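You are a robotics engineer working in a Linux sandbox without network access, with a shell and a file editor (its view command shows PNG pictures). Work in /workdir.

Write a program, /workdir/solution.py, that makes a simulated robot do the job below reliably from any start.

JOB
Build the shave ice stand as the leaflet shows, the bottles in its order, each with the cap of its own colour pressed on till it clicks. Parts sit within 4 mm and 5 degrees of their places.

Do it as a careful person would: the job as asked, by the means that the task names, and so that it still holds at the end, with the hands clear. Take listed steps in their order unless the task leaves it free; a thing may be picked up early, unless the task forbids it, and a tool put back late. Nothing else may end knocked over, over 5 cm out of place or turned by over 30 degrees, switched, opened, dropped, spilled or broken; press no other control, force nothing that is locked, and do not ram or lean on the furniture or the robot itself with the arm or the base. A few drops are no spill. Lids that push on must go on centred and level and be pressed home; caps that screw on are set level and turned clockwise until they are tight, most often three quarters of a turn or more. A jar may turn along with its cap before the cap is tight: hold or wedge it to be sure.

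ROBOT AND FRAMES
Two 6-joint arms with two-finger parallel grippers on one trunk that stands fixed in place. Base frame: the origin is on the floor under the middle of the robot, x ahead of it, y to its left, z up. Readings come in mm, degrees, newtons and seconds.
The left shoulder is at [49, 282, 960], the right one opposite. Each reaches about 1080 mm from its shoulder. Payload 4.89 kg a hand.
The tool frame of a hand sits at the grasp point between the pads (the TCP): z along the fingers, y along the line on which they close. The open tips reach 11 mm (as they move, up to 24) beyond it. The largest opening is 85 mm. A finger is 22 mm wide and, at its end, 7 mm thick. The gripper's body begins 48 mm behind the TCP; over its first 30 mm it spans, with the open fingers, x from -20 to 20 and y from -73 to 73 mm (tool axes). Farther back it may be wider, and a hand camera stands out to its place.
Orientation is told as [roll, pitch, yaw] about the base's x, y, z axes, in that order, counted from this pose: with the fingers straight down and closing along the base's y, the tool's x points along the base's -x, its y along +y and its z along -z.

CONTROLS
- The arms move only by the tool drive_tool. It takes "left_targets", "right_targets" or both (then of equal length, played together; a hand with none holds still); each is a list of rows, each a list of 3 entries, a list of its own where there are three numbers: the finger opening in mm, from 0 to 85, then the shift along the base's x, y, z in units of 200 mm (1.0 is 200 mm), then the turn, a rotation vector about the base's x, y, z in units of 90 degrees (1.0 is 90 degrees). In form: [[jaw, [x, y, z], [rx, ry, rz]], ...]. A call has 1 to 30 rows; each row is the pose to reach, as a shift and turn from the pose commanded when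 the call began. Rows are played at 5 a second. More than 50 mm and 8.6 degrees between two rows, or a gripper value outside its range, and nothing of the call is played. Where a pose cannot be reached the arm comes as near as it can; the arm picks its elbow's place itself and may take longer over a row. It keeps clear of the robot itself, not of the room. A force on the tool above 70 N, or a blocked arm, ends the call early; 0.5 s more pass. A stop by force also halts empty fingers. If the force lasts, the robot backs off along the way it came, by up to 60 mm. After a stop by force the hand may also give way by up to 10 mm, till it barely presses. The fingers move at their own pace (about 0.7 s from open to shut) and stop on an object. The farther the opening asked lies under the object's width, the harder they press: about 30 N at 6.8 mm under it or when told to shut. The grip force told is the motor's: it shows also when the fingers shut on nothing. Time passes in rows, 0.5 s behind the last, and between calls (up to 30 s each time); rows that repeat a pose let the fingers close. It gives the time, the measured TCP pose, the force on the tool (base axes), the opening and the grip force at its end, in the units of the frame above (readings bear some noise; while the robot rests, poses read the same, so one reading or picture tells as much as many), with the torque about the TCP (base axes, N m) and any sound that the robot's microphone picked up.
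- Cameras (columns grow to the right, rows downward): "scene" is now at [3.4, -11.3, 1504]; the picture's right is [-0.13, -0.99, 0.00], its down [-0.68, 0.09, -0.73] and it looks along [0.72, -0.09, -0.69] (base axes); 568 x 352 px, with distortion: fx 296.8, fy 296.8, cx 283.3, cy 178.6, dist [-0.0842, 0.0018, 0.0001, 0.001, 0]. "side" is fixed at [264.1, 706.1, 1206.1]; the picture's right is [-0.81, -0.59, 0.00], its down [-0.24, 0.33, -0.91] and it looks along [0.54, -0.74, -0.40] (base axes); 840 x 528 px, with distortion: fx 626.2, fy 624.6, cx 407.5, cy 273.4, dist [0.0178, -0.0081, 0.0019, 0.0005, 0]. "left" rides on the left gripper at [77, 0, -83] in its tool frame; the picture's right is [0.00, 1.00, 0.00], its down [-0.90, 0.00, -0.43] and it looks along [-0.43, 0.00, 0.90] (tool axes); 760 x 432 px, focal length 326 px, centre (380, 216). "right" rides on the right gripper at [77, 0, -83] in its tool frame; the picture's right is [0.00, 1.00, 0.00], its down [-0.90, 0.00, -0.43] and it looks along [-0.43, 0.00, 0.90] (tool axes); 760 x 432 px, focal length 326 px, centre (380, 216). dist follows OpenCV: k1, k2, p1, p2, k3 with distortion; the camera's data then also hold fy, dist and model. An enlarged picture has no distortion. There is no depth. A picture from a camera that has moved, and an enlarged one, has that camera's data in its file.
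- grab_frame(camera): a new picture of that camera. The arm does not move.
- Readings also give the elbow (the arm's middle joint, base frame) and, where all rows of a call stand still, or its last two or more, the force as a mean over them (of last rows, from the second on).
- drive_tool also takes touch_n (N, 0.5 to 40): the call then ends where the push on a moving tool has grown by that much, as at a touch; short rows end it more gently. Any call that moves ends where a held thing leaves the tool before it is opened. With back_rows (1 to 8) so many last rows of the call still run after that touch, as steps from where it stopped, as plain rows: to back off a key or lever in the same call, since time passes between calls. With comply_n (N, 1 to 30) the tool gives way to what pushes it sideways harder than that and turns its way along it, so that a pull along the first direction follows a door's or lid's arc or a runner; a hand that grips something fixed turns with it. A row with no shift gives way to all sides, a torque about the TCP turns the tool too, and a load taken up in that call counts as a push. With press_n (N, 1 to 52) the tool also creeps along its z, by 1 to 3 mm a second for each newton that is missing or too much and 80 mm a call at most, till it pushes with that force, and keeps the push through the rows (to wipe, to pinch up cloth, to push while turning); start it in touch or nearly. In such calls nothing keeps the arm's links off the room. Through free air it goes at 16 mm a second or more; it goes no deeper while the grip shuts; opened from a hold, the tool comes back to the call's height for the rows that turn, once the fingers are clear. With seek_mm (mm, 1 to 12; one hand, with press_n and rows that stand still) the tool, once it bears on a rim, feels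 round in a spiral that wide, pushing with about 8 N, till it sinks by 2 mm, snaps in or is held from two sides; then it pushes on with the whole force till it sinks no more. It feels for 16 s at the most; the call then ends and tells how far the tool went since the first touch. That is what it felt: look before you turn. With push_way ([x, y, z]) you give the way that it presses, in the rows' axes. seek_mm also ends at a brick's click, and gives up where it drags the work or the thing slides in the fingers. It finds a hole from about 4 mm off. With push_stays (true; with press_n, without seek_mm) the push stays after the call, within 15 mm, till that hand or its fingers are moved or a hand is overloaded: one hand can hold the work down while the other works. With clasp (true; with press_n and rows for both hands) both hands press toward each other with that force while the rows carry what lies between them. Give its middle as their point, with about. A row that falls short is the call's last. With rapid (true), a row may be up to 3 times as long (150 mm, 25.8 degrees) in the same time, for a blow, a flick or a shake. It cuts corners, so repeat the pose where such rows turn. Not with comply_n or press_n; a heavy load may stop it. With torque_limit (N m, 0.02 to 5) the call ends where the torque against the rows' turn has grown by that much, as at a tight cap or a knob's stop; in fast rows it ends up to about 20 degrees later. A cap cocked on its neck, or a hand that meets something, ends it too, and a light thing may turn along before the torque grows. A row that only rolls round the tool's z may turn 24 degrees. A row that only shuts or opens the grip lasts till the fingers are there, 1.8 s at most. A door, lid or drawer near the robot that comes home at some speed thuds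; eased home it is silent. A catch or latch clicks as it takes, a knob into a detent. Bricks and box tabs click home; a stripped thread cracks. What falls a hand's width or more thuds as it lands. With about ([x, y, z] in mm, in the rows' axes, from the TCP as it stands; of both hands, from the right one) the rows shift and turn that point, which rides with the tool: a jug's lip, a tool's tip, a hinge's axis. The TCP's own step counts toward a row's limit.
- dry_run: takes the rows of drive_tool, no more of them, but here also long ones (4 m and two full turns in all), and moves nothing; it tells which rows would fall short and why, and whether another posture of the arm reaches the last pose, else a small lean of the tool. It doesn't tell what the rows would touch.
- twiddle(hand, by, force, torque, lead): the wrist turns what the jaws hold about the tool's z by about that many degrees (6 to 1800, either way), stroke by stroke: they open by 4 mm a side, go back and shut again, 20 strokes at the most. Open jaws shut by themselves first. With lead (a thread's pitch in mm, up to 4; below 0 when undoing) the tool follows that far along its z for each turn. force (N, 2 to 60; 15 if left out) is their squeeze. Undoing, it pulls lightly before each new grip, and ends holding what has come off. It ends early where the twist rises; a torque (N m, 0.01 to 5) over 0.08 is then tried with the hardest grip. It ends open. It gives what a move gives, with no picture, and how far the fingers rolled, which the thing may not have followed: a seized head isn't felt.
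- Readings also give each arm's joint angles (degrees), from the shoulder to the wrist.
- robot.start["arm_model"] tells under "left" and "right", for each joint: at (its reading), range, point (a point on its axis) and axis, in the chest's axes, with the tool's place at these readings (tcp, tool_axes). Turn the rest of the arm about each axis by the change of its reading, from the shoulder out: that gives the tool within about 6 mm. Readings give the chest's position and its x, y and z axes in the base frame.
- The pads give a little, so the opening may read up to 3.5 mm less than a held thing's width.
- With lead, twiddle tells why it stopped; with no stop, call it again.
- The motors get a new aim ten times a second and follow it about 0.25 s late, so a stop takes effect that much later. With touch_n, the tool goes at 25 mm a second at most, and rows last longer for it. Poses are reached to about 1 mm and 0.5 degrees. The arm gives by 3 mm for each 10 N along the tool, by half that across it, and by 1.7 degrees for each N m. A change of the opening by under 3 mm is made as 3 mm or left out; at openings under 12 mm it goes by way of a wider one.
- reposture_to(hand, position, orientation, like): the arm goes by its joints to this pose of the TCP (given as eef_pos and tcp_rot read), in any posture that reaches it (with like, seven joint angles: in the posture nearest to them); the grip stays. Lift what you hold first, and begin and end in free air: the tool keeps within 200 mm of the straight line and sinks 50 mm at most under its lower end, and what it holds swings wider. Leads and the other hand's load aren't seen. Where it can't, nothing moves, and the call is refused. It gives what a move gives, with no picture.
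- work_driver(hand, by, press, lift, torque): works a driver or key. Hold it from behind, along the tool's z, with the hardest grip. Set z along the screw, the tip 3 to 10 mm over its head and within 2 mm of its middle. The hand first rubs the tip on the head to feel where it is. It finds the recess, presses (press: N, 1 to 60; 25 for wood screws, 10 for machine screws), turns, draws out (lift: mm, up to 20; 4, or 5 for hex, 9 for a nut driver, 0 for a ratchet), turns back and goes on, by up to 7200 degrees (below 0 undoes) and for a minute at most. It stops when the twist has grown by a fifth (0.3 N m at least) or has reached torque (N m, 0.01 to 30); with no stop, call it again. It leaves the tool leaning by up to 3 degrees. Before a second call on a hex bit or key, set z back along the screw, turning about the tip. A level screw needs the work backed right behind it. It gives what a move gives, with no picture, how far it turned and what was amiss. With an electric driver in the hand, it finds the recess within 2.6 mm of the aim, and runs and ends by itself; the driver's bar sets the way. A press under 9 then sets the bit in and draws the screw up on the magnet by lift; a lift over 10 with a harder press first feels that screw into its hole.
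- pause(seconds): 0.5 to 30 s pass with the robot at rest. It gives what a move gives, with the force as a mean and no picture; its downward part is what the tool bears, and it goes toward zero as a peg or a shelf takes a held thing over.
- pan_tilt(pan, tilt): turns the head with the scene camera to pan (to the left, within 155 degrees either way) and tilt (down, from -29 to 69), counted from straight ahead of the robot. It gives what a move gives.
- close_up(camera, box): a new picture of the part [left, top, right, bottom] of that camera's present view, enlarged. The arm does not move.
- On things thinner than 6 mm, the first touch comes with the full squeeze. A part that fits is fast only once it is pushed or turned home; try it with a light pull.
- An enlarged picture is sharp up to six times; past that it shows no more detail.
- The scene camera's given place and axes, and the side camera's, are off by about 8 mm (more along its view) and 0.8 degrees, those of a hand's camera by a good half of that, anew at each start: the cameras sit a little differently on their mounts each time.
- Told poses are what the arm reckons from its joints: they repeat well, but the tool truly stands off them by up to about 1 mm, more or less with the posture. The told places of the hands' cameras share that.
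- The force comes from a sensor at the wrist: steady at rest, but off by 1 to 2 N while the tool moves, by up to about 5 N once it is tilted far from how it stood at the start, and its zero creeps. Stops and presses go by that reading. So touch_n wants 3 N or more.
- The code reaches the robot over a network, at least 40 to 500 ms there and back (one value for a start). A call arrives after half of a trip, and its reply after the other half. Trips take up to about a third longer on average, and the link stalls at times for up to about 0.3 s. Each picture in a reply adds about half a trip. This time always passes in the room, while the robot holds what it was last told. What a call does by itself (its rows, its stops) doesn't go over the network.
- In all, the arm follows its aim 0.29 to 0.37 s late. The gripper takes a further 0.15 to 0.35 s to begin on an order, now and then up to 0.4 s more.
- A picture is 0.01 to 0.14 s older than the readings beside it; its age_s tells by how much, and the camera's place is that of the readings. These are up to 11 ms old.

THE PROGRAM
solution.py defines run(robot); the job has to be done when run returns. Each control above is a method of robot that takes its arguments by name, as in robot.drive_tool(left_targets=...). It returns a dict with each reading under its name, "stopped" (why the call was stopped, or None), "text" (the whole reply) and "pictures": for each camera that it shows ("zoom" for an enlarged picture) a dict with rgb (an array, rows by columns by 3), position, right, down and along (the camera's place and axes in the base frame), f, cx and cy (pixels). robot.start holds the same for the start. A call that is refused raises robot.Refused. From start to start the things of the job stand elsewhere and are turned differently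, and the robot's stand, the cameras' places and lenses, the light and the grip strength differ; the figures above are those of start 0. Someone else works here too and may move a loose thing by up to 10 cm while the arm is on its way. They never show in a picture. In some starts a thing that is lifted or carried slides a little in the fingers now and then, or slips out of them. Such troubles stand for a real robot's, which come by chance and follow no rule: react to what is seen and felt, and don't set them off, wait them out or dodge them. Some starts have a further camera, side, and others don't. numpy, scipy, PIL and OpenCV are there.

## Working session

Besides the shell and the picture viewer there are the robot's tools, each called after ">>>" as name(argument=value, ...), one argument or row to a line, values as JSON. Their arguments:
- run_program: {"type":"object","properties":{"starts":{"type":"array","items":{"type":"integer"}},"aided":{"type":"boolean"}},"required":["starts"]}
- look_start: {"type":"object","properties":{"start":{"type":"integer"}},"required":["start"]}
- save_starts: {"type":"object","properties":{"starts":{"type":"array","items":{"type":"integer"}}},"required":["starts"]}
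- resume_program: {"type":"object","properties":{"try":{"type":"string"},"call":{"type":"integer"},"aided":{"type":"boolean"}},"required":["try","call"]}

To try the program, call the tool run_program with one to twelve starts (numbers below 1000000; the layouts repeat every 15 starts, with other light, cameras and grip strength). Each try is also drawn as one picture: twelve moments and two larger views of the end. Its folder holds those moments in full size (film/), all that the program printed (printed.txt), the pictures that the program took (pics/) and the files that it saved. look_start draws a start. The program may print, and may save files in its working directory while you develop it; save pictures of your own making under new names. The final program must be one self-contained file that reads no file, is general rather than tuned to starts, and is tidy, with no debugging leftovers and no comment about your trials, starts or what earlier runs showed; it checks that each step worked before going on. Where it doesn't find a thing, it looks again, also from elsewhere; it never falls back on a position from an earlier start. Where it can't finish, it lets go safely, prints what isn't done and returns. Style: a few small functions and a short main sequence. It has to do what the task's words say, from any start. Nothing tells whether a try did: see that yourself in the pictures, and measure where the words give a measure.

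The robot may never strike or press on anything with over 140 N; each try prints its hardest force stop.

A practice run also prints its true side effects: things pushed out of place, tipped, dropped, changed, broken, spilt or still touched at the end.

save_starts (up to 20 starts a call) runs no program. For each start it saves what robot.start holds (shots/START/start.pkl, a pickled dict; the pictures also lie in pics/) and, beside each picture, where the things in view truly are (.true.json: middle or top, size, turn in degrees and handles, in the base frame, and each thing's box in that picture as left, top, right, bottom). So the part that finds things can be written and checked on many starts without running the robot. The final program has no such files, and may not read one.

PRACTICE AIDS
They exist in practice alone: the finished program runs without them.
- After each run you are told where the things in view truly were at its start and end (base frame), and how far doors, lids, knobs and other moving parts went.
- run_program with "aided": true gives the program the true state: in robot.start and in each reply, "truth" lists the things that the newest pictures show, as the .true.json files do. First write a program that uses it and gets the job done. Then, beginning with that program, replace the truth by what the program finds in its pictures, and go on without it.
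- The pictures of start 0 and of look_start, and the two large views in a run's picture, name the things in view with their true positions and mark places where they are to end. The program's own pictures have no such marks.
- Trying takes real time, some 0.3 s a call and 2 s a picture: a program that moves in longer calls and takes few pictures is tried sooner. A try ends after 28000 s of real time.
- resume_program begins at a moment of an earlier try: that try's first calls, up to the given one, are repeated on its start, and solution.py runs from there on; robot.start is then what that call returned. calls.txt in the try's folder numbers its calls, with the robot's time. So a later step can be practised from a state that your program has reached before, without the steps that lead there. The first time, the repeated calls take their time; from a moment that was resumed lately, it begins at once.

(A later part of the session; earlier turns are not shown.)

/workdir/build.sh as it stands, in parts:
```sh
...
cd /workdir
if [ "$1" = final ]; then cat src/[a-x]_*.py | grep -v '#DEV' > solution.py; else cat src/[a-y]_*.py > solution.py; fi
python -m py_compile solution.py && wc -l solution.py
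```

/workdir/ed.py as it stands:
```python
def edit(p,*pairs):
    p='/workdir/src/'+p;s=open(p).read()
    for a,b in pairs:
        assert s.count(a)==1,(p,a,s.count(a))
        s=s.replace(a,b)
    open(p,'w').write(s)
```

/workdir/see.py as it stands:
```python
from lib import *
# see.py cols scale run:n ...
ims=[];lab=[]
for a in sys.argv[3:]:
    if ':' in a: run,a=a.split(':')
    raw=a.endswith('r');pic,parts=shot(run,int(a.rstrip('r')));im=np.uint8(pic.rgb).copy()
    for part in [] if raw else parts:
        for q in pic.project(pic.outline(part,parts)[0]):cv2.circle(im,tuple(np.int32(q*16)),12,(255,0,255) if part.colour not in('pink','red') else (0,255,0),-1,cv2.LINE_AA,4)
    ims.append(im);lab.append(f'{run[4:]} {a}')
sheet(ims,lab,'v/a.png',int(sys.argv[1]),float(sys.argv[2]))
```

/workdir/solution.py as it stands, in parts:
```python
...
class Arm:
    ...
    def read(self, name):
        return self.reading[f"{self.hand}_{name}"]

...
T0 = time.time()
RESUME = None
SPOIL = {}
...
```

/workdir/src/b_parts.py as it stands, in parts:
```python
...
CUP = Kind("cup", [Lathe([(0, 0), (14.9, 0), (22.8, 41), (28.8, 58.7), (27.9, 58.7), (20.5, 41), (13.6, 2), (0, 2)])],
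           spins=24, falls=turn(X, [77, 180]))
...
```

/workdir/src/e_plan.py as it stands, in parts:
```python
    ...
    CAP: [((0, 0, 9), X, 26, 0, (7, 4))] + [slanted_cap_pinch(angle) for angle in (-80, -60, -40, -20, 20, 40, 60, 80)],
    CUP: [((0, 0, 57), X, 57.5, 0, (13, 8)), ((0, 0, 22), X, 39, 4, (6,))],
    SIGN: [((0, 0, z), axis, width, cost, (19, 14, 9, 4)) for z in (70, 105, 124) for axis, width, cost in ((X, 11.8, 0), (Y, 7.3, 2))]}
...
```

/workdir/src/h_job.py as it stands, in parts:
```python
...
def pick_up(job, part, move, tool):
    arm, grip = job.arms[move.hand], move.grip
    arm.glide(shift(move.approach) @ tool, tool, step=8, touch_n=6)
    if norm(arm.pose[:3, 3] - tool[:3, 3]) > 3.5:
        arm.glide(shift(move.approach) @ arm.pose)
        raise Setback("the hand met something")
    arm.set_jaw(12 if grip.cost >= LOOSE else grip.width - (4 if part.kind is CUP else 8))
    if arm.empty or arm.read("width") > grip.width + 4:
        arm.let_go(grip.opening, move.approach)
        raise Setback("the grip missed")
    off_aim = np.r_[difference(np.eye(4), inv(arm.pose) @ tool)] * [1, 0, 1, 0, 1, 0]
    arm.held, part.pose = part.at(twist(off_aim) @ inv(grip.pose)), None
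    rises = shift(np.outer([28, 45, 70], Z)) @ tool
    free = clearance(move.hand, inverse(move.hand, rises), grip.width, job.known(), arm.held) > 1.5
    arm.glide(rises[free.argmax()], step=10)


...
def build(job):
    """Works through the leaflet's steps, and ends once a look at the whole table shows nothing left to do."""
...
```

```bash
cd /workdir && cat src/a_geometry.py src/c_arm.py
```

```text
"""Builds the shave ice stand: end blocks, rails, bottles, caps, cups and sign, in the leaflet's order.

Each part has a small 3D model. Pictures give its pose (colour first, then its edges), a planner
picks an arm and a grip that suit both the place where it lies and its seat, and every move is
checked by eye or by touch. Lengths are in mm, angles in degrees, poses are 4 x 4 matrices.
"""
import itertools
import re
from contextlib import suppress
from dataclasses import dataclass, field
from functools import lru_cache

import cv2
import numpy as np
from numpy.lib.stride_tricks import sliding_window_view
from numpy.linalg import inv, norm
from scipy.linalg import block_diag
from scipy.optimize import linear_sum_assignment
from scipy.sparse.csgraph import dijkstra
from scipy.spatial.transform import Rotation

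X, Y, Z = np.eye(3)
TABLE = 740.0
SIDE = {"left": 1, "right": -1}


class Setback(Exception):
    """A step did not work; the part is looked for and tried again."""


# ---------------------------------------------------------------- poses

def shift(offset):
    offset = np.asarray(offset, float)
    poses = np.tile(np.eye(4), offset.shape[:-1] + (1, 1))
    poses[..., :3, 3] = offset
    return poses


def turn(axis, angle=1.0):
    vector = np.multiply.outer(angle, np.asarray(axis, float))
    poses = shift(np.zeros_like(vector))
    poses[..., :3, :3] = Rotation.from_rotvec(vector, degrees=True).as_matrix()
    return poses


def frame(x, y, z, origin):
    return np.vstack([np.column_stack([x, y, z, origin]), [0, 0, 0, 1]])


def twist(six):
    return shift(six[:3]) @ turn(six[3:])


def moved(pose, points):
    return points @ np.swapaxes(pose[..., :3, :3], -1, -2) + (pose[:3, 3] if pose.ndim == 2 else pose[..., None, :3, 3])


def unit(vector):
    return vector / np.maximum(norm(vector, axis=-1, keepdims=True), 1e-9)


def difference(start, end):
    """The shift and the rotation vector, in base axes, that lead from one pose to another."""
    rotation = Rotation.from_matrix(end[:3, :3] @ start[:3, :3].T)
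    return end[:3, 3] - start[:3, 3], rotation.as_rotvec(degrees=True)


def stepped(pose, offset, rotation):
    return shift(pose[:3, 3] + offset) @ turn(rotation) @ shift(-pose[:3, 3]) @ pose


def angle_between(a, b):
    return np.degrees(np.arccos(np.clip(np.sum(unit(a) * unit(b), axis=-1), -1, 1)))


# ---------------------------------------------------------------- solids

def oval(rx, ry, at=(0, 0), power=1.0, count=32):
    a = np.arange(count) * 2 * np.pi / count
    return np.c_[rx * np.cos(a), ry * np.sign(np.sin(a)) * np.abs(np.sin(a)) ** power] + at


def oblong(width, depth, at=(0, 0)):
    return np.array([[-width, -depth], [width, -depth], [width, depth], [-width, depth]]) / 2 + at


def level(ring, z):
    return np.c_[ring, np.full(len(ring), z)]


def sides(ring):
    return np.stack([ring, np.roll(ring, -1, axis=0)], axis=1)


class Outline:
    """Signed distance to a flat figure with holes, from a table."""
    STEP = 0.25

    def __init__(self, rings):
        corners = np.vstack(rings)
        self.low, self.high = corners.min(0) - 5, corners.max(0) + 5
        inside = np.zeros(((self.high - self.low) / self.STEP + 2).astype(int)[::-1], np.uint8)
        cv2.fillPoly(inside, [np.int32((ring - self.low) / self.STEP * 16) for ring in rings], 1, shift=4)
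        outer, inner = (cv2.distanceTransform(mask, cv2.DIST_L2, 5) for mask in (1 - inside, inside))
        self.table = (outer - inner + inside) * self.STEP

    def distance(self, points):
        near = np.clip(points, self.low, self.high)
        cell = ((near - self.low) / self.STEP + 0.5).astype(int)
        return self.table[cell[..., 1], cell[..., 0]] + norm(points - near, axis=-1)


class Prism:
    """A flat figure (outer ring first, then holes) drawn out along the last of the given axes."""

    def __init__(self, rings, low, high, axes=(0, 1, 2)):
        self.rings = [np.array(ring, float) for ring in rings]
        self.low, self.high, self.axes = low, high, list(axes)
        self.outline = Outline(self.rings)
        self.hulls = [np.vstack([level(self.rings[0], low), level(self.rings[0], high)])[:, np.argsort(axes)]]

    def distance(self, points):
        points = points[..., self.axes]
        across = self.outline.distance(points[..., :2])
        along = np.maximum(self.low - points[..., 2], points[..., 2] - self.high)
        return np.hypot(np.maximum(across, 0), np.maximum(along, 0)) + np.minimum(np.maximum(across, along), 0)

    def edges(self, eye):
        found = []
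        for ring in self.rings:
            bottom, top = level(ring, self.low), level(ring, self.high)
            found += [sides(bottom), sides(top)] + [np.stack([bottom, top], axis=1)] * (len(ring) < 8)
        return np.vstack(found)[..., np.argsort(self.axes)]


class Lathe:
    """A round solid about an upright axis; its profile is a list of (radius, height)."""

    def __init__(self, profile, at=(0, 0)):
        self.profile, self.at = np.array(profile, float), np.array(at, float)
        self.outline = Outline([np.vstack([self.profile, self.profile[::-1] * [-1, 1]])])
        self.walls = [(a, b) for a, b in zip(self.profile, self.profile[1:]) if b[1] > a[1]]
        self.hulls = [np.vstack([level(oval(r, r, at, count=16), z) for r, z in wall]) for wall in self.walls]

    def distance(self, points):
        return self.outline.distance(np.stack([norm(points[..., :2] - self.at, axis=-1), points[..., 2]], -1))

    def edges(self, eye):
        """The circles of the profile and the lines where the walls turn away from the eye."""
        found = [sides(level(oval(r, r, self.at, count=48), z)) for r, z in self.profile if r > 0]
        dx, dy = eye[:2] - self.at
        for (r0, z0), (r1, z1) in self.walls:
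            cosine = (r0 + (r1 - r0) * (eye[2] - z0) / (z1 - z0)) / np.hypot(dx, dy)
            for sign in (-1, 1) if abs(cosine) < 1 else ():
                a = np.arctan2(dy, dx) + sign * np.arccos(cosine)
                found.append([[[*(self.at + r * np.array([np.cos(a), np.sin(a)])), z] for r, z in ((r0, z0), (r1, z1))]])
        return np.vstack(found)


class Shape:
    """Solids that make up one body."""

    def __init__(self, solids):
        self.solids = solids
        self.corners = np.vstack([hull for solid in solids for hull in solid.hulls])
        self.low, self.high = self.corners.min(0), self.corners.max(0)
        self.middle, self.radius = (self.low + self.high) / 2, norm(self.high - self.low) / 2

    def distance(self, points):
        return np.min([solid.distance(points) for solid in self.solids], axis=0)

    def surface(self, spacing):
        grid = np.stack(np.meshgrid(*[np.arange(a - 0.3 * spacing, b + spacing, spacing)
                                      for a, b in zip(self.low, self.high)]), -1).reshape(-1, 3)
        grid = grid[abs(self.distance(grid)) < spacing / 2]
        for _ in range(3):
            slope = [self.distance(grid + axis / 2) - self.distance(grid - axis / 2) for axis in (X, Y, Z)]
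            grid = grid - unit(np.transpose(slope)) * self.distance(grid)[:, None]
        return np.random.default_rng(0).permutation(grid[abs(self.distance(grid)) < 0.4])

    def edges(self, eye, spacing):
        return spread(np.vstack([solid.edges(eye) for solid in self.solids]), spacing)

    def hides(self, points, eye):
        """Which of the points this body hides from the eye; all in the body's own frame."""
        rays = unit(eye - points) + 1e-9
        walls = np.sort([(self.low - points) / rays, (self.high - points) / rays], axis=0)
        along, end = np.maximum(walls[0].max(1), 1.0), np.minimum(walls[1].min(1), norm(eye - points, axis=1))
        hidden, live = np.zeros(len(points), bool), np.flatnonzero(along < end)
        while len(live):
            gap = self.distance(points[live] + rays[live] * along[live, None])
            hidden[live] = gap < -0.3
            along[live] += np.maximum(gap, 0.7 + along[live] / 40)
            live = live[~hidden[live] & (along[live] < end[live])]
        return hidden


def spread(edges, spacing):
    """Evenly spaced points on a set of edges, with the edges' directions there."""
    lengths = norm(edges[:, 1] - edges[:, 0], axis=1)
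    ends = np.cumsum(lengths)
    stops = np.arange(spacing / 2, ends[-1], spacing)
    index = np.searchsorted(ends, stops)
    ways = unit(edges[index, 1] - edges[index, 0])
    return edges[index, 1] - ways * (ends[index] - stops)[:, None], ways


# ---------------------------------------------------------------- the arms as models

UPPER_ARM, FOREARM, WRIST_SIDE, WRIST_STEP, TOOL_LENGTH = 425.0, 392.0, 134.0, 100.0, 242.0
JOINT_LOW = np.array([-110, -80, 7, -40, 25, -172])
JOINT_HIGH = np.array([110, 108, 150, 250, 155, 172])
FINGERS_DOWN = np.diag([-1.0, 1.0, -1.0, 1.0])
CAMERA_ON_TOOL = frame(Y, [-0.9028, 0, -0.43], [-0.43, 0, 0.9028], [76.5, 0, -84])


def shoulder(hand):
    return np.array([60.0, 420.0 * SIDE[hand], 960.0])


def arm_plane(heading):
    ahead = np.cos(heading) * X + np.sin(heading) * Y
    return ahead, np.cross(Z, ahead)


def forward(hand, joints):
    """Tool poses for joint angles, and the corner points of the links from the shoulder to the wrist."""
    side, q = SIDE[hand], np.moveaxis(np.radians(joints), -1, 0)[..., None]
    ahead, across = arm_plane(-side * q[0])
    lean = lambda a: ahead * np.sin(a) + Z * np.cos(a)
    pitch, swing, roll = q[1] + q[2] - q[3], side * (q[4] - np.pi / 2), -side * q[5]
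    step = lean(pitch + np.pi / 2)
    z = across * np.sin(swing) - lean(pitch) * np.cos(swing)
    x = -step * np.cos(roll) - np.cross(z, step) * np.sin(roll)
    elbow = shoulder(hand) + UPPER_ARM * lean(q[1])
    wrist = elbow + FOREARM * lean(q[1] + q[2])
    inward = -side * across
    centre = wrist + WRIST_SIDE * inward + WRIST_STEP * step
    poses = shift(centre + TOOL_LENGTH * z)
    poses[..., :3, :3] = np.stack([x, np.cross(z, x), z], -1)
    links = [shoulder(hand) + 138 * inward, elbow + 138 * inward, elbow, wrist, wrist - 30 * inward,
             wrist + WRIST_SIDE * inward, centre - (WRIST_STEP + 35) * step, centre, centre - 30 * z, centre + 90 * z]
    return poses, np.stack(links, -2)


def inverse(hand, poses, slack=0):
    """Joint angles for tool poses, elbow up; NaN where the pose is out of the working range."""
    side, x, z = SIDE[hand], poses[..., :3, 0], poses[..., :3, 2]
    dot = lambda a, b: np.sum(a * b, axis=-1)
    centre = poses[..., :3, 3] - TOOL_LENGTH * z - shoulder(hand)
    with np.errstate(invalid="ignore"):
        heading = np.arctan2(centre[..., 1], centre[..., 0]) + np.arcsin(side * WRIST_SIDE / norm(centre[..., :2], axis=-1))
        ahead, across = arm_plane(heading[..., None])
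        pitch = np.arctan2(-dot(z, ahead), -z[..., 2])
        out, up = dot(centre, ahead) - WRIST_STEP * np.cos(pitch), centre[..., 2] + WRIST_STEP * np.sin(pitch)
        bend = np.arccos((out ** 2 + up ** 2 - UPPER_ARM ** 2 - FOREARM ** 2) / (2 * UPPER_ARM * FOREARM))
        lift = np.arctan2(out, up) - np.arctan2(FOREARM * np.sin(bend), UPPER_ARM + FOREARM * np.cos(bend))
        back = Z * np.sin(pitch[..., None]) - ahead * np.cos(pitch[..., None])
        roll = np.arctan2(dot(x, np.cross(z, back)), dot(x, back))
        joints = np.degrees(np.stack([-side * heading, lift, bend, lift + bend - pitch,
                                      np.pi / 2 + side * np.arcsin(dot(z, across)), -side * roll], -1))
    return np.where(((joints >= JOINT_LOW - slack) & (joints <= JOINT_HIGH + slack)).all(-1, keepdims=True), joints, np.nan)


def fingertips(jaw):
    """How far the finger ends reach beyond the TCP at this opening."""
    return 0.95 * np.sqrt(57.15 ** 2 - (jaw / 2 - 5) ** 2) - 30


def chain(start, end, radius, count):
    return np.c_[np.linspace(start, end, count), np.full(count, radius)]


@lru_cache(maxsize=None)
def hand_balls(jaw):
    """Balls (x, y, z, radius) in the tool frame that fill the gripper and its camera."""
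    pad, tip = jaw / 2, fingertips(jaw)
    swing = 0.6 - np.arcsin((pad - 5) / 57.15)
    knuckle = (30.6 + 31.7 * np.cos(swing), -83 + 31.7 * np.sin(swing))
    quarter = np.vstack([
        chain((10.5, pad + 0.5, tip - 0.5), (10.5, pad + 6.5, tip - 0.5), 0.5, 2),
        chain((7.5, pad + 3.5, tip - 3.5), (7.5, pad + 3.5, tip - 35), 3.5, 7),
        chain((2.5, pad + 3.5, tip - 3.5), (2.5, pad + 3.5, tip - 10), 3.5, 2),
        chain((5, pad + 9.5, tip - 9), (5, pad + 9.5, tip - 34), 4.5, 5),
        chain((7, pad + 8, tip - 45), (7, pad + 25, tip - 51), 8.5, 3),
        chain((12.5, pad + 8, tip - 45), (12.5, 13, -77), 8, 6),
        chain((10, pad + 25, tip - 51), (10, *knuckle), 9.5, 4),
        chain((10, 24, -106), (26, 12, -106), 15, 2)])
    body = [chain((0, -12, -68), (0, 12, -68), 20, 3), chain((0, -26, -88), (0, 26, -88), 22, 3),
            chain((0, 0, -130), (0, 0, -150), 42, 2), chain((82, 0, -95), (82, 0, -95), 25, 1),
            chain((45, 0, -122), (65, 0, -110), 12, 2), chain((-44, 0, -92), (-44, 0, -114), 22, 2)]
    return np.vstack([quarter * [sx, sy, 1, 1] for sx in (-1, 1) for sy in (-1, 1)] + body)


LINKS = [(0, 1, 64, 7), (1, 2, 70, 3), (2, 3, 52, 12), (4, 5, 50, 5), (6, 7, 50, 4), (8, 9, 49, 4)]


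def robot_balls(hand, joints, jaw, load=np.zeros((0, 4))):
    """Centres (poses x balls x 3) and radii of the balls that fill an arm, its hand and its load."""
    poses, links = forward(hand, joints)
    carried = np.vstack([hand_balls(round(jaw)), load])
    centres = [np.linspace(links[..., a, :], links[..., b, :], count, axis=-2) for a, b, _, count in LINKS]
    radii = [np.full(count, radius) for _, _, radius, count in LINKS]
    return np.concatenate(centres + [moved(poses, carried[:, :3])], -2), np.concatenate(radii + [carried[:, 3]])


@lru_cache(maxsize=None)
def finger_shape(jaw):
    """The fingers and their links as the hand's camera sees them, in the tool frame."""
    pad, tip = jaw / 2, fingertips(jaw) + 1
    finger = np.array([(pad, tip), (pad + 8, tip), (pad + 15, tip - 6), (pad + 15, tip - 40), (pad, tip - 40)])
    link = np.array([(pad, tip - 36), (pad + 16, tip - 34), (pad + 36, tip - 44), (pad + 36, -70), (2, -70)])
    return Shape([Prism([ring * (side, 1)], -half, half, (1, 2, 0)) for ring, half in ((finger, 12), (link, 21)) for side in (-1, 1)])
```

```bash
cd /workdir && export OMP_NUM_THREADS=1 OPENBLAS_NUM_THREADS=1; python see.py 2 1 011_start44:32 32r 36 36r; grep -h "in hand" runs/01[01]_start*/notes.txt | sed 's/[][]//g' | awk '{s=$4; if ($3>0 || s<0.76 || $5*$5+$7*$7>16 || $9*$9>16) print}' | tr '\n' '|'; grep -h "in hand" runs/01[01]_start*/notes.txt | wc -l
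```

```text
in hand 0 0.77 -4.2  0.5  2.9 -0.1 -3.   0.1|in hand 0 0.85 -4.8 -0.6  2.4  0.3 -3.2 -0.1|in hand 0 0.74  0.9  0.9 -0.7 -0.2  0.7  0.3|in hand 0 0.71 -7.2  0.1  3.7  0.1 -4.7 -0. |in hand 0 0.74 -2.2 -0.7  0.7 -0.1 -1.3 -0. |in hand 8 0.63 -1.7  0.1  1.5 -0.1 -1.5  0. |in hand 3 0.74 -4.4  0.5  0.   0.1  2.1 -0.1|in hand 8 0.69 -3.4  0.3  3.2 -0.1 -2.8  0.1|in hand 0 0.83 -2.9  0.   4.  -0.1 -3.1  0.2|in hand 0 0.75 -3.5 -0.1  3.  -0.  -2.8  0. |in hand 0 0.71  2.  -0.3  0.4  0.1  0.5 -0.1|in hand 0 0.95  1.5 -0.3  6.6  0.1 -2.2 -0. |in hand 0 0.87  0.2 -0.5  1.9 -0.1 -4.1  0.2|in hand 0 0.71 -0.2 -1.8  1.7  0.6 -2.4 -0.8|in hand 0 0.79 -1.1  0.2  6.9  0.1 -3.7 -0. |in hand 0 0.82 -5.4  0.1  2.9  0.1 -3.5  0. |in hand 0 0.73 -8.6 -0.4  6.4  0.1 -6.4  0. |in hand 0 0.71  5.7 -0.2 -5.1  0.   4.8 -0. |in hand 8 0.64 -3.1  0.3  1.  -0.1 -4.8  0.2|in hand 8 0.61  0.1 -0.5  0.1  0.1 -0.1 -0.1|in hand 8 0.64 -0.2 -0.1 -0.2  0.3  0.  -0.3|in hand 8 0.61 -0.4 -0.4  0.1 -0.  -0.4  0. |in hand 8 0.64 -0.1  0.8 -0.3 -0.2  0.   0.2|in hand 8 0.66  0.3  0.3  0.2  0.   0.2 -0. |in hand 8 0.68  -3.6  -0.6   2.1   0.2 -13.5   0.4|in hand 8 0.66 -0.3  1.2 -9.8 -0.6 -2.1  0.5|in hand 0 0.95 -2.8 -0.1  0.1  0.  -4.5 -0. |in hand 0 0.91  1.5  0.2  3.8 -0.3 -2.7  0.1|326
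```

View /workdir/v/a.png

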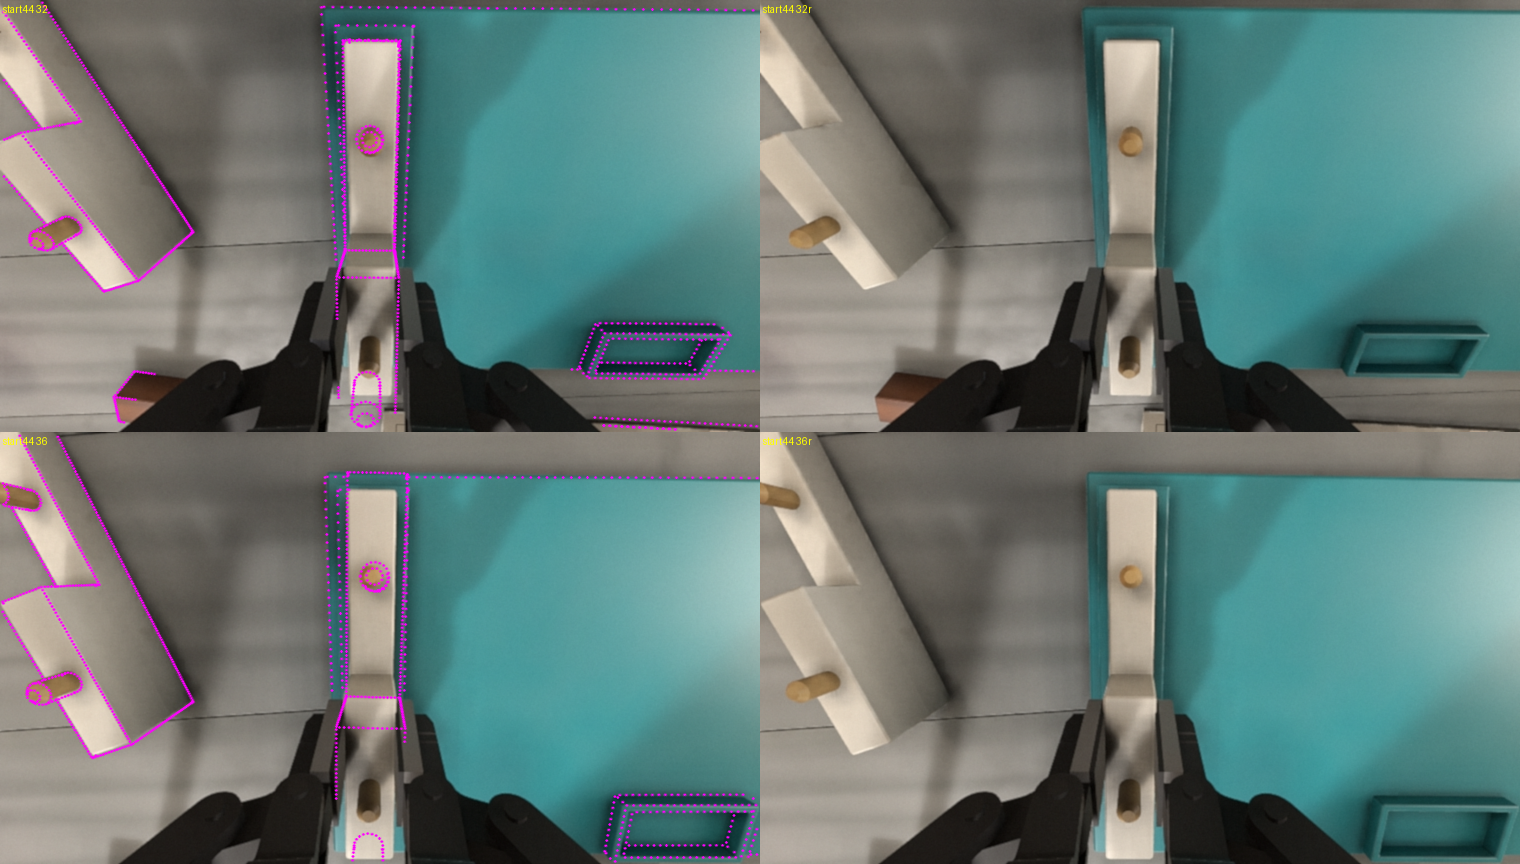

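```bash
cd /workdir && cat > mkresume.py <<'E'
"""mkresume.py run n [extra python] : dev build that resumes from the state saved at call n"""
import sys,subprocess
run,n=sys.argv[1],int(sys.argv[2])
subprocess.run(['./build.sh'])
src=open('solution.py').read()
src=src.replace('RESUME = None',f'RESUME = "{open(f"runs/{run}/state{n:03d}.pkl","rb").read().hex()}"')
src+='\n'+'\n'.join(sys.argv[3:])+'\n'
open('solution.py','w').write(src)
E
ls runs/011_start45/state* | tr '\n' ' ' | sed 's/runs.011_start45.//g'; cp solution.py v/sol_011.py; cp -r src src_v3
python - <<'E'
from ed import edit
edit('b_parts.py',("CUP: [((0, 0, 57), X, 57.5, 0, (13, 8))","CUP: [((0, 0, 57), X, 57.5, 0, (18, 13, 8))")) if 0 else None
import re
s=open('/workdir/src/e_plan.py').read()
s=s.replace("CUP: [((0, 0, 57), X, 57.5, 0, (13, 8))","CUP: [((0, 0, 57), X, 57.5, 0, (18, 13, 8))")
open('/workdir/src/e_plan.py','w').write(s)
edit('h_job.py',("grip.width - (4 if part.kind is CUP else 8)","grip.width - 8"))
E
grep -n "== pink cup" -B2 runs/011_start45/notes.txt | head -5
```

```text
state024.pkl state038.pkl state051.pkl state065.pkl state078.pkl state092.pkl state105.pkl state119.pkl state132.pkl state145.pkl state159.pkl state168.pkl state183.pkl state191.pkl state206.pkl state213.pkl state225.pkl state240.pkl state247.pkl state262.pkl state270.pkl state278.pkl state301.pkl state310.pkl state333.pkl state347.pkl state360.pkl state368.pkl state391.pkl state406.pkl state419.pkl state432.pkl state445.pkl state468.pkl 395-after 0.84 [-0.2 -0.   0.3] [ 0.1 -0.2 -0. ] clicked
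396-   pic 270
397:== pink cup right 57.5 0.0 seat 0.0 0.0
--
446-   pic 299
```

```bash
cd /workdir && python mkresume.py 011_start45 270
```

```text
1659 solution.py
```

>>> resume_program(
  try="011_start45",
  call=270,
)

```text
start 45: the program ran to its end; ended at 1430 s after 231 calls; force stops 0; side effects: none; picture: runs/012_start45/film.png
truly, at the start (base frame, mm): stand base middle [865.0, -100.0, 752.0], turned -90.0 degrees; five-hole rail middle [675.0, 109.0, 745.0], turned -87.0 degrees; three-hole rail middle [680.0, -300.0, 745.0], turned -91.0 degrees; surfboard sign middle [902.0, -405.0, 833.0], turned -53.0 degrees; stepped end block middle [626.0, -214.0, 769.0], turned 0.0 degrees; stepped end block middle [767.0, -366.0, 769.0], turned -160.0 degrees; cherry bottle middle [1084.0, 167.0, 795.0], turned 1.0 degrees; mango bottle middle [919.0, 154.0, 795.0], turned -41.0 degrees; lemon bottle middle [1039.0, 249.0, 795.0], turned 147.0 degrees; lime bottle middle [776.0, 327.0, 795.0], turned -98.0 degrees; coconut bottle middle [969.0, 376.0, 795.0], turned -73.0 degrees; shave ice cup middle [738.0, -557.0, 770.0], turned 23.0 degrees; shave ice cup middle [891.0, -550.0, 770.0], turned 109.0 degrees; shave ice cup middle [1124.0, -378.0, 770.0], turned -76.0 degrees; nozzle cap middle [842.0, 193.0, 750.0], turned 178.0 degrees; nozzle cap middle [759.0, 149.0, 750.0], turned 93.0 degrees
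truly, at the end (base frame, mm): stand base middle [865.0, -100.0, 752.0], turned -90.0 degrees; five-hole rail middle [887.0, -100.0, 807.0], turned -90.0 degrees; three-hole rail middle [813.0, -100.0, 782.0], turned 90.0 degrees; surfboard sign middle [927.0, -274.0, 778.0], turned 159.0 degrees; stepped end block middle [849.0, -260.0, 786.0], turned -90.0 degrees; stepped end block middle [850.0, 60.0, 786.0], turned -90.0 degrees; cherry bottle middle [888.0, 14.0, 812.0], turned -37.0 degrees; mango bottle middle [888.0, -43.0, 812.0], turned -56.0 degrees; lemon bottle middle [887.0, -100.0, 812.0], turned 114.0 degrees; lime bottle middle [887.0, -156.0, 812.0], turned -123.0 degrees; coconut bottle middle [885.0, -214.0, 812.0], turned -105.0 degrees; shave ice cup middle [814.0, -10.0, 787.0], turned 70.0 degrees; shave ice cup middle [811.0, -189.0, 787.0], turned 150.0 degrees; shave ice cup middle [814.0, -99.0, 787.0], turned -92.0 degrees; nozzle cap middle [888.0, 14.0, 876.0], turned 95.0 degrees; nozzle cap middle [888.0, -43.0, 876.0], turned 154.0 degrees
pink cup: it slipped out of the fingers
brown sign: it slipped out of the fingers
Not done: brown sign
```

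```bash
cd /workdir; grep -v -E "^  check|pic " runs/012_start45/notes.txt | awk '/^==/{f=1} /^!!/{print; f=0} /search/{print} f' | cut -c1-170
```

```text
== pink cup right 57.5 0.0 seat 0.0 0.0
   271 t=724/791 r [ 738.3 -555.8  893.6] F[0.1 0.5 0.3] w70.4/70 g0   
confirm 0.83 [-0.9 -0.2  0.   0.  -0.  -0. ]
   273 t=729/796 r [ 737.6 -556.   798.3] F[-0.1  0.6 -0.2] w70.4/70 g0 [6]  
   274 t=730/797 r [ 737.8 -555.7  798.9] F[0.2 0.5 1.7] w55.2/50 g14   
   275 t=732/799 r [ 737.9 -555.8  825.7] F[-0.1  0.2 -1.2] w55.2/50 g14   
   276 t=734/802 r [ 780.5 -431.2  848.8] F[ 0.5  0.4 -0.2] w49.2/50 g0  stopped in row 6 (right hand): the held thing left the tool 
!! it slipped out of the fingers
  search pink cup 0.83 (array([ 752., -522.,  769.]), array([ 0., -0.,  1.])) False
== pink cup right 57.5 0.0 seat 0.0 0.0
   302 t=801/875 l [ 399.9  559.3 1100.2] F[-0.9 -0.1 -1.1] w85.2/85 g0   
   303 t=804/879 r [ 751.3 -522.7  893.1] F[ 0.   0.5 -0.2] w70.4/70 g0   
confirm 0.79 [-0.8 -0.1  0.  -0.  -0.  -0. ]
   305 t=810/884 r [ 751.3 -522.7  798.3] F[ 0.5  0.5 -0.2] w70.0/70 g0 [6]  
   306 t=811/886 r [ 751.3 -522.4  798.9] F[0.1 0.5 1.1] w55.2/50 g14   
   307 t=813/888 r [ 750.4 -522.2  826. ] F[ 0.   0.4 -0.3] w55.2/50 g14   
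   308 t=818/895 r [813.6  -8.3 858.7] F[ 0.1  0.  -0.1] w54.8/50 g13   
in hand 0 0.82 [-0.5  0.6  0.8 -0.2 -0.4 -0. ]
host 0.81 [-1.  -0.5  0.   0.   0.  -0.2]
   310 t=820/899 r [813.7  -9.3 850.7] F[ 0.   0.3 -0.2] w54.8/50 g14   
   311 t=823/902 r [814.3  -9.6 834.7] F[0.1 0.1 0.1] w54.8/50 g13 [5]  
   312 t=826/906 r [814.   -9.3 815.8] F[0.5 0.2 0.5] w54.8/50 g13 [5] stopped in row 9 (right hand): TOUCH 
short by [ 0.2 -0.1 -0.4]
   313 t=827/908 r [813.9  -9.4 815.8] F[0.3 0.2 0.4] w69.6/70 g0   
   314 t=829/910 r [814.   -9.6 910.3] F[ 0.5  0.4 -0.7] w69.6/70 g0   
after 0.87 [-0.5 -0.4  2.3] [ 0.4 -0.5 -0. ] 
== pink cup right 57.5 0.0 seat 0.0 0.0
   316 t=836/918 r [ 890.5 -549.7  893.8] F[0.4 0.3 0.1] w69.6/70 g0   
confirm 0.82 [ 0.1  0.2 -0.   0.  -0.  -0. ]
   318 t=841/923 r [ 891.1 -549.6  798. ] F[ 0.3  0.3 -0.3] w69.6/70 g0 [6]  
   319 t=843/926 r [ 891.2 -549.3  798.6] F[ 0.   0.4 -0.1] w54.0/50 g11   
   320 t=845/928 r [ 891.2 -549.5  826.5] F[ 0.4  0.5 -0.6] w54.0/50 g12   
   321 t=851/937 r [ 812.  -188.8  858.4] F[ 0.2  0.3 -0.1] w54.0/50 g11   
in hand 8 0.7 [-1.9  2.6 -0.7 -0.8 -0.5 -0. ]
host 0.79 [ 0.4 -0.3  0.   0.   0.   0. ]
   323 t=854/944 r [ 813.  -190.7  848.8] F[0.2 0.3 0. ] w54.0/50 g10   
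   324 t=856/948 r [ 812.1 -190.7  832.9] F[0.6 0.4 0. ] w54.0/50 g11 [5]  
   325 t=859/953 r [ 812.3 -191.5  813.8] F[-0.1  0.3  0.8] w54.0/50 g11 [5] stopped in row 9 (right hand): TOUCH 
short by [-0.1 -0.5 -0.6]
   326 t=860/955 r [ 812.3 -191.5  813.8] F[ 0.   0.5 -0.1] w70.0/70 g0   
   327 t=863/957 r [ 811.8 -191.4  908.7] F[ 0.5  0.3 -0.5] w70.0/70 g0   
after 0.85 [-1.8  0.5  1.8] [ 0.5 -1.2 -0. ] 
== brown sign right 11.8 0.0 stop 40.0 40.0
   329 t=871/968 r [ 874.6 -426.1  903. ] F[-1.6 -0.2 -1.8] w24.0/24 g0   
confirm 0.94 [ 0.3 -0.  -0.  -0.  -0.   0.2]
   331 t=877/973 r [ 899.5 -407.7  814.4] F[-1.2 -0.3 -2. ] w24.0/24 g0 [6]  
   332 t=878/975 r [ 899.5 -407.8  814.4] F[-1.1 -0.3 -1.7] w12.0/4 g21   
   333 t=880/977 r [ 899.7 -406.9  841.7] F[-0.9 -0.5 -2.8] w12.0/4 g20   
   334 t=882/982 r [ 899.1 -392.5  980.6] F[-1.2 -0.5 -2.3] w4.0/4 g0  stopped in row 6 (right hand): the held thing left the tool 
!! it slipped out of the fingers
  search brown sign 0.07 (array([939., -99., 846.]), array([ 0., -0.,  1.])) False
  search brown sign 0.04 (array([940., -99., 848.]), array([-0.1, -0. ,  1. ])) False
== pink cup right 57.5 0.5 seat 50.0 50.0
   387 t=1062/1200 r [1081.5 -390.4  887. ] F[-0.2 -0.9 -2.7] w70.0/70 g0   
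confirm 0.78 [-0.3  0.  -0.   0.   0.  -0. ]
   389 t=1067/1205 r [1118.9 -378.6  801.7] F[-0.7 -0.9 -2.6] w70.0/70 g0 [6]  
   390 t=1069/1208 r [1118.8 -378.7  802.1] F[-0.5 -0.9 -0.3] w55.6/50 g17   
   391 t=1070/1210 r [1119.5 -378.9  828.2] F[ 0.1 -1.1 -3.1] w55.6/50 g16   
   392 t=1075/1216 r [ 753.5 -397.  1090.7] F[ 0.8 -0.1 -1.5] w55.6/50 g17   
   393 t=1079/1221 r [808.8 -98.2 861.4] F[ 1.  -1.1 -2.1] w55.6/50 g17   
in hand 0 0.82 [ 0.3 -0.2  1.  -0.1 -0.2  0.1]
host 0.78 [-0.  -0.4  0.   0.   0.  -0.2]
   395 t=1081/1225 r [807.9 -99.6 854. ] F[ 0.6 -1.  -2.9] w55.6/50 g16   
   396 t=1084/1227 r [807.9 -98.1 838.9] F[ 0.8 -1.2 -2.5] w55.6/50 g16 [5]  
   397 t=1086/1232 r [808.6 -99.5 819.3] F[ 0.7 -1.1 -2.1] w55.6/50 g16 [5] stopped in row 9 (right hand): TOUCH 
short by [ 0.6 -0.6 -0.2]
   398 t=1088/1235 r [808.5 -99.4 819.3] F[ 0.8 -1.  -2.4] w70.4/70 g0   
   399 t=1090/1237 r [768.5 -99.7 905.3] F[ 0.6 -1.  -3.2] w70.4/70 g0   
after 0.79 [0.5 0.2 0. ] [ 0.5 -0.1 -0. ] 
   401 t=1095/1243 r [ 619.9 -329.4 1109.5] F[ 0.   0.7 -0.5] w70.4/70 g0   
   402 t=1096/1245 r [ 619.8 -329.4 1109.4] F[ 0.3  0.4 -1. ] w85.2/85 g0   
   404 t=1100/1249 r [ 760.2 -420.5 1061. ] F[-0.1  0.9  0. ] w85.2/85 g0   
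   406 t=1104/1252 r [ 840.3 -330.2 1039.5] F[ 0.1  0.1 -0.2] w85.2/85 g0   
   408 t=1107/1256 r [ 759.7  -59.9 1040.1] F[-0.3  0.3 -1.4] w85.2/85 g0   
   410 t=1112/1260 r [ 760.    20.2 1020. ] F[-0.1  0.1 -0.4] w85.2/85 g0   
   412 t=1117/1265 r [ 400.  -559.8 1099.7] F[-0.1  0.1 -0.3] w85.2/85 g0   
   413 t=1121/1268 l [ 620.   329.8 1110.1] F[ 0.3 -0.3 -0.6] w85.2/85 g0   
   414 t=1122/1268 l [ 620.   329.7 1110.2] F[ 0.2 -0.5 -0.5] w85.2/85 g0   
   416 t=1125/1271 l [ 760.   420.2 1060.3] F[-0.6  0.2 -0.3] w85.2/85 g0   
   418 t=1129/1275 l [ 840.4  329.3 1039.7] F[ 0.3 -0.5 -0.2] w85.2/85 g0   
   420 t=1132/1279 l [ 760.    60.5 1040.2] F[ 0.6 -1.9 -0.3] w85.2/85 g0   
   422 t=1137/1283 l [ 760.1  -19.8 1019.7] F[-0.3 -0.1 -0.3] w85.2/85 g0   
  search brown sign 0.0 None False
  search brown sign 0.0 None False
   424 t=1163/1324 l [ 599.7  100.  1000.4] F[ 0.8 -2.2  0.4] w85.2/85 g0   
   425 t=1164/1325 l [ 599.7   99.8 1000.3] F[ 0.6 -2.3  0.4] w85.2/85 g0   
   427 t=1168/1329 l [ 780.3  560.3 1040.1] F[ 0.1 -1.6  0.1] w85.2/85 g0   
   429 t=1171/1333 l [ 930.   419.8 1019.2] F[ 0.3 -2.4  1.2] w85.2/85 g0   
   431 t=1176/1338 l [ 949.4  273.1 1031.4] F[ 0.4 -1.7  0.5] w85.2/85 g0   
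   432 t=1181/1341 l [ 940.   129.8 1040.7] F[ 0.  -1.8  0.5] w85.2/85 g0   
   434 t=1186/1346 l [ 899.7   80.  1050.5] F[ 0.6 -1.5 -0.1] w85.2/85 g0   
   435 t=1190/1350 l [ 859.3   40.2 1059.6] F[ 0.4 -0.6  0.2] w85.2/85 g0   
   437 t=1196/1356 l [ 400.4  560.1 1099.7] F[ 0.2  0.3 -0.9] w85.2/85 g0   
   438 t=1200/1360 r [ 599.6 -100.   999.8] F[-0.2 -0.1 -1.9] w85.2/85 g0   
   439 t=1201/1360 r [ 599.7 -100.1  999.9] F[-0.2 -0.2 -1.8] w85.2/85 g0   
   441 t=1206/1364 r [ 780.5 -560.6 1039.9] F[ 0.2  0.9 -0.6] w85.2/85 g0   
   443 t=1209/1367 r [ 929.7 -419.5 1020.5] F[ 0.1 -0.5 -1.6] w85.2/85 g0   
   445 t=1214/1371 r [ 949.7 -273.7 1031. ] F[-0.3 -0.4 -1.1] w85.2/85 g0   
   446 t=1218/1375 r [ 940.5 -130.  1040.1] F[ 0.  -0.4 -1.8] w85.2/85 g0   
   448 t=1223/1379 r [ 900.8  -81.8 1049.2] F[ 0.1 -0.6 -1.1] w85.2/85 g0   
   449 t=1227/1383 r [ 859.8  -39.6 1059.7] F[-0.3  0.4 -1.2] w85.2/85 g0   
  search brown sign 0.04 (array([ 940., -100.,  849.]), array([-0.1, -0. ,  1. ])) False
  search brown sign 0.04 (array([ 940., -100.,  849.]), array([-0.1, -0. ,  1. ])) False
   451 t=1262/1451 r [ 619.8 -330.4 1109.9] F[ 0.   0.3 -0.7] w85.2/85 g0   
   452 t=1263/1452 r [ 619.9 -330.3 1109.8] F[ 0.3  0.3 -0.6] w85.2/85 g0   
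   454 t=1267/1456 r [ 759.4 -420.4 1060.8] F[-0.1  0.9 -0.4] w85.2/85 g0   
   456 t=1271/1459 r [ 840.7 -329.7 1039.5] F[ 0.   0.2 -0.4] w85.2/85 g0   
   458 t=1274/1463 r [ 759.3  -60.3 1039.5] F[ 0.1  0.2 -1.2] w85.2/85 g0   
   460 t=1278/1468 r [ 760.1   20.  1020.6] F[ 0.   0.4 -0.2] w85.2/85 g0   
   462 t=1284/1473 r [ 400.1 -559.1 1099.7] F[ 0.7  0.5 -0.1] w85.2/85 g0   
   463 t=1288/1476 l [ 620.1  329.6 1110.5] F[ 0.2 -0.2 -0.2] w85.2/85 g0   
   464 t=1288/1477 l [ 620.   329.5 1110.5] F[ 0.1 -0.3 -0.2] w85.2/85 g0   
   466 t=1292/1480 l [ 760.4  420.9 1059.9] F[-0.4  0.7 -0.5] w85.2/85 g0   
   468 t=1296/1483 l [ 839.8  328.9 1040. ] F[ 0.6 -0.7 -0.4] w85.2/85 g0   
   470 t=1299/1487 l [ 760.    60.2 1039.7] F[ 0.2 -1.6 -0.3] w85.2/85 g0   
   472 t=1304/1491 l [ 760.   -19.8 1020. ] F[ 0.2  0.  -0.8] w85.2/85 g0   
  search brown sign 0.07 (array([939., -99., 846.]), array([ 0., -0.,  1.])) False
  search brown sign 0.07 (array([939., -99., 846.]), array([ 0., -0.,  1.])) False
   474 t=1330/1534 l [ 599.8  100.2 1000. ] F[ 0.8 -1.5 -0.1] w85.2/85 g0   
   475 t=1330/1535 l [ 599.8  100.2 1000.2] F[ 0.6 -1.5 -0.3] w85.2/85 g0   
   477 t=1335/1538 l [ 779.8  560.1 1040.5] F[ 0.1 -1.  -0.7] w85.2/85 g0   
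   479 t=1338/1541 l [ 930.6  419.1 1019.3] F[ 0.2 -1.7  0.7] w85.2/85 g0   
   481 t=1343/1545 l [ 949.7  274.1 1031.2] F[-0.1 -1.5  0. ] w85.2/85 g0   
   482 t=1347/1548 l [ 939.8  130.8 1040.4] F[ 0.1 -1.3 -0.1] w85.2/85 g0   
   484 t=1352/1551 l [ 900.3   80.2 1050.3] F[ 0.8 -0.8 -1. ] w85.2/85 g0   
   485 t=1357/1555 l [ 859.8   39.4 1059.8] F[ 0.1 -1.  -0.1] w85.2/85 g0   
   487 t=1363/1561 l [ 399.7  559.9 1100.9] F[-0.8  0.3 -0.7] w85.2/85 g0   
   488 t=1367/1565 r [ 600.2 -100.8  999.9] F[-0.3  0.2 -1.9] w85.2/85 g0   
   489 t=1368/1565 r [ 600.1 -100.7 1000. ] F[-0.2  0.2 -1.6] w85.2/85 g0   
   491 t=1372/1570 r [ 780.  -560.6 1040. ] F[ 0.6  0.6 -1. ] w85.2/85 g0   
   493 t=1376/1573 r [ 930.  -419.2 1019.8] F[ 0.2 -0.4 -1.2] w85.2/85 g0   
   495 t=1380/1578 r [ 949.8 -273.5 1031. ] F[-0.2 -0.3 -1.7] w85.2/85 g0   
   496 t=1385/1582 r [ 940.  -130.1 1040.8] F[-0.6 -0.3 -1.4] w85.2/85 g0   
   498 t=1390/1587 r [ 900.7  -79.8 1050.3] F[ 0.4  0.  -1.4] w85.2/85 g0   
   499 t=1394/1591 r [ 860.2  -40.6 1059.3] F[ 0.   0.2 -1.1] w85.2/85 g0   
  search brown sign 0.04 (array([940., -99., 848.]), array([-0.1,  0. ,  1. ])) False
  search brown sign 0.04 (array([940., -99., 848.]), array([-0.1,  0. ,  1. ])) False
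   501 t=1430/1658 r [ 400.2 -559.3 1100.2] F[ 1.   0.9 -0.4] w85.2/85 g0   
```

View /workdir/runs/012_start45/film.png

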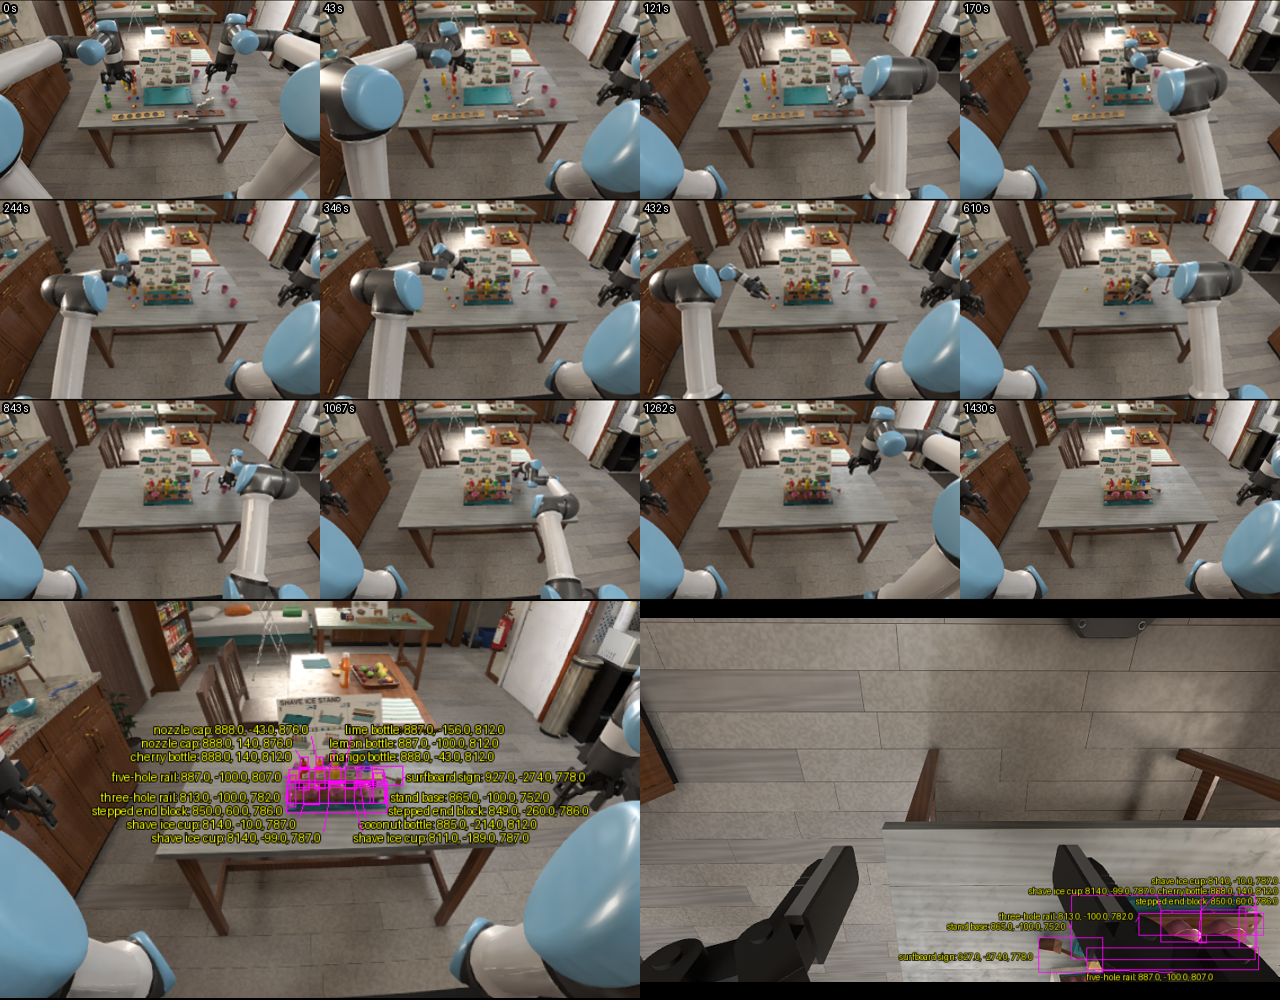

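```bash
cd /workdir && cat t7.py; cat showlog.py | head -30; cat truth.py; ls v | head -60 | tr '\n' ' '
```

```text
from lib import *
tilt=lambda T:int(round(angle_between(T[:3,2],-Z)))
def dry(job,tag):
    t=time.time();out=[]
    for n in range(45):
        waiting=next((parts for step in job.steps if (parts:=[p for p in step if not p.done])),[])
        if not waiting:break
        p,m=choose(job,waiting)
        if m is None:
            out.append(f'STUCK {[(str(p),p.middle[:2].round()) for p in waiting]}')
            for p in waiting:p.pose,p.done=p.host.pose@p.seat,True
            continue
        out.append(f"{'' if p in waiting else 'ASIDE '}{p.kind.name[:3]} {m.hand[0].upper()}{m.grip.width:.0f}:{tilt(m.pick)}>{tilt(m.place)}"+(f'c{m.grip.cost:.1f}' if m.grip.cost>1.4 else '')+('' if m.is_seat else '~'))
        p.pose,p.done=m.goal,m.is_seat
    print(tag,round(time.time()-t),len(out),'|'.join(out),flush=True)
if __name__=='__main__':
    for s in map(int,sys.argv[1:]): dry(job_of(s),s)
import pickle,sys
from PIL import Image,ImageDraw
def sheet(ims,labels,out,cols,scale=1):
    ims=[Image.fromarray(i) for i in ims]
    ims=[i.resize((int(i.width*scale),int(i.height*scale)),Image.LANCZOS) for i in ims]
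    w=max(i.width for i in ims);h=max(i.height for i in ims)
    W=Image.new('RGB',(w*cols,h*((len(ims)+cols-1)//cols)))
    for k,i in enumerate(ims):
        ImageDraw.Draw(i).text((3,3),labels[k],fill=(255,255,0))
        W.paste(i,((k%cols)*w,(k//cols)*h))
    W.save(out)
if __name__=='__main__':
    L=pickle.load(open(sys.argv[1],'rb'))
    if len(sys.argv)==2: print(' '.join(f"{k}:{l['name']}" for k,l in enumerate(L)))
    else:
        ids=[int(a) for a in sys.argv[5:]]
        sheet([L[k]['pic']['rgb'] for k in ids],[f"{k} {L[k]['name']}" for k in ids],sys.argv[2],int(sys.argv[3]),float(sys.argv[4]))
import json,glob,pickle
def truth(s):
    out={}
    for f in glob.glob(f'shots/{s}/pics/*.true.json'):
        for t in json.load(open(f))['things']:
            out[(t['name'],tuple(t['centre']))]=t
    return [out[k] for k in sorted(out)]
if __name__=='__main__':
  for s in range(15):
    st=pickle.load(open(f'shots/{s}/start.pkl','rb'))
    print('==',s,st['left_eef_pos'],st['left_tcp_rot'],st['right_eef_pos'],st['right_tcp_rot'],st['chest position'],st['head pan, tilt'],{c:(p['rgb'].shape[:2],p['f']) for c,p in st['pictures'].items()}, st['pictures']['scene']['position'])
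    print('; '.join(f"{t['name'].replace('stepped end ','').replace('shave ice ','').replace('nozzle ','').replace(' bottle','')} {int(t['centre'][0])},{int(t['centre'][1])},{int(t['centre'][2])} y{int(t['yaw'])}"+(f" t{t['tilt']}" if t['tilt'] else '') for t in truth(s)))
a.png b.png c.png cal0.pkl cal1.pkl cal10.pkl cal11.pkl cal12.pkl cal13.pkl cal14.pkl cal2.pkl cal3.pkl cal4.pkl cal5.pkl cal6.pkl cal7.pkl cal8.pkl cal9.pkl o1 o2 p1.txt p2.txt scenes0.png scenes1.png sol_011.py world0.pkl world1.pkl world10.pkl world11.pkl world12.pkl world13.pkl world14.pkl world2.pkl world3.pkl world4.pkl world5.pkl world6.pkl world7.pkl world8.pkl world9.pkl 
```

```bash
cd /workdir && export OMP_NUM_THREADS=1 OPENBLAS_NUM_THREADS=1; grep "pic " runs/012_start45/notes.txt | sed -n 20,45p | awk '{printf "%s ", $2}'; python see.py 3 0.66 012_start45:339r 341r 343r 345r 347r 356r 011_start48:366r 368r 370r 374r 380r 382r
```

```text
341 343 345 347 351 353 355 357 359 339 341 343 345 347 351 353 355 357 359 362 364 366 369 372 376 378 Traceback (most recent call last):
  File "/workdir/see.py", line 6, in <module>
    raw=a.endswith('r');pic,parts=shot(run,int(a.rstrip('r')));im=np.uint8(pic.rgb).copy()
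                                  ~~~~^^^^^^^^^^^^^^^^^^^^^^^^
  File "/workdir/lib.py", line 45, in shot
    d=f'/workdir/runs/{run}';L=pickle.load(open(f'{d}/look{n:03d}.pkl','rb'));parts=[];cam=Camera(L['mount'],L['gains'])
                                           ~~~~^^^^^^^^^^^^^^^^^^^^^^^^^^^^^
FileNotFoundError: [Errno 2] No such file or directory: '/workdir/runs/012_start45/look356.pkl'
```

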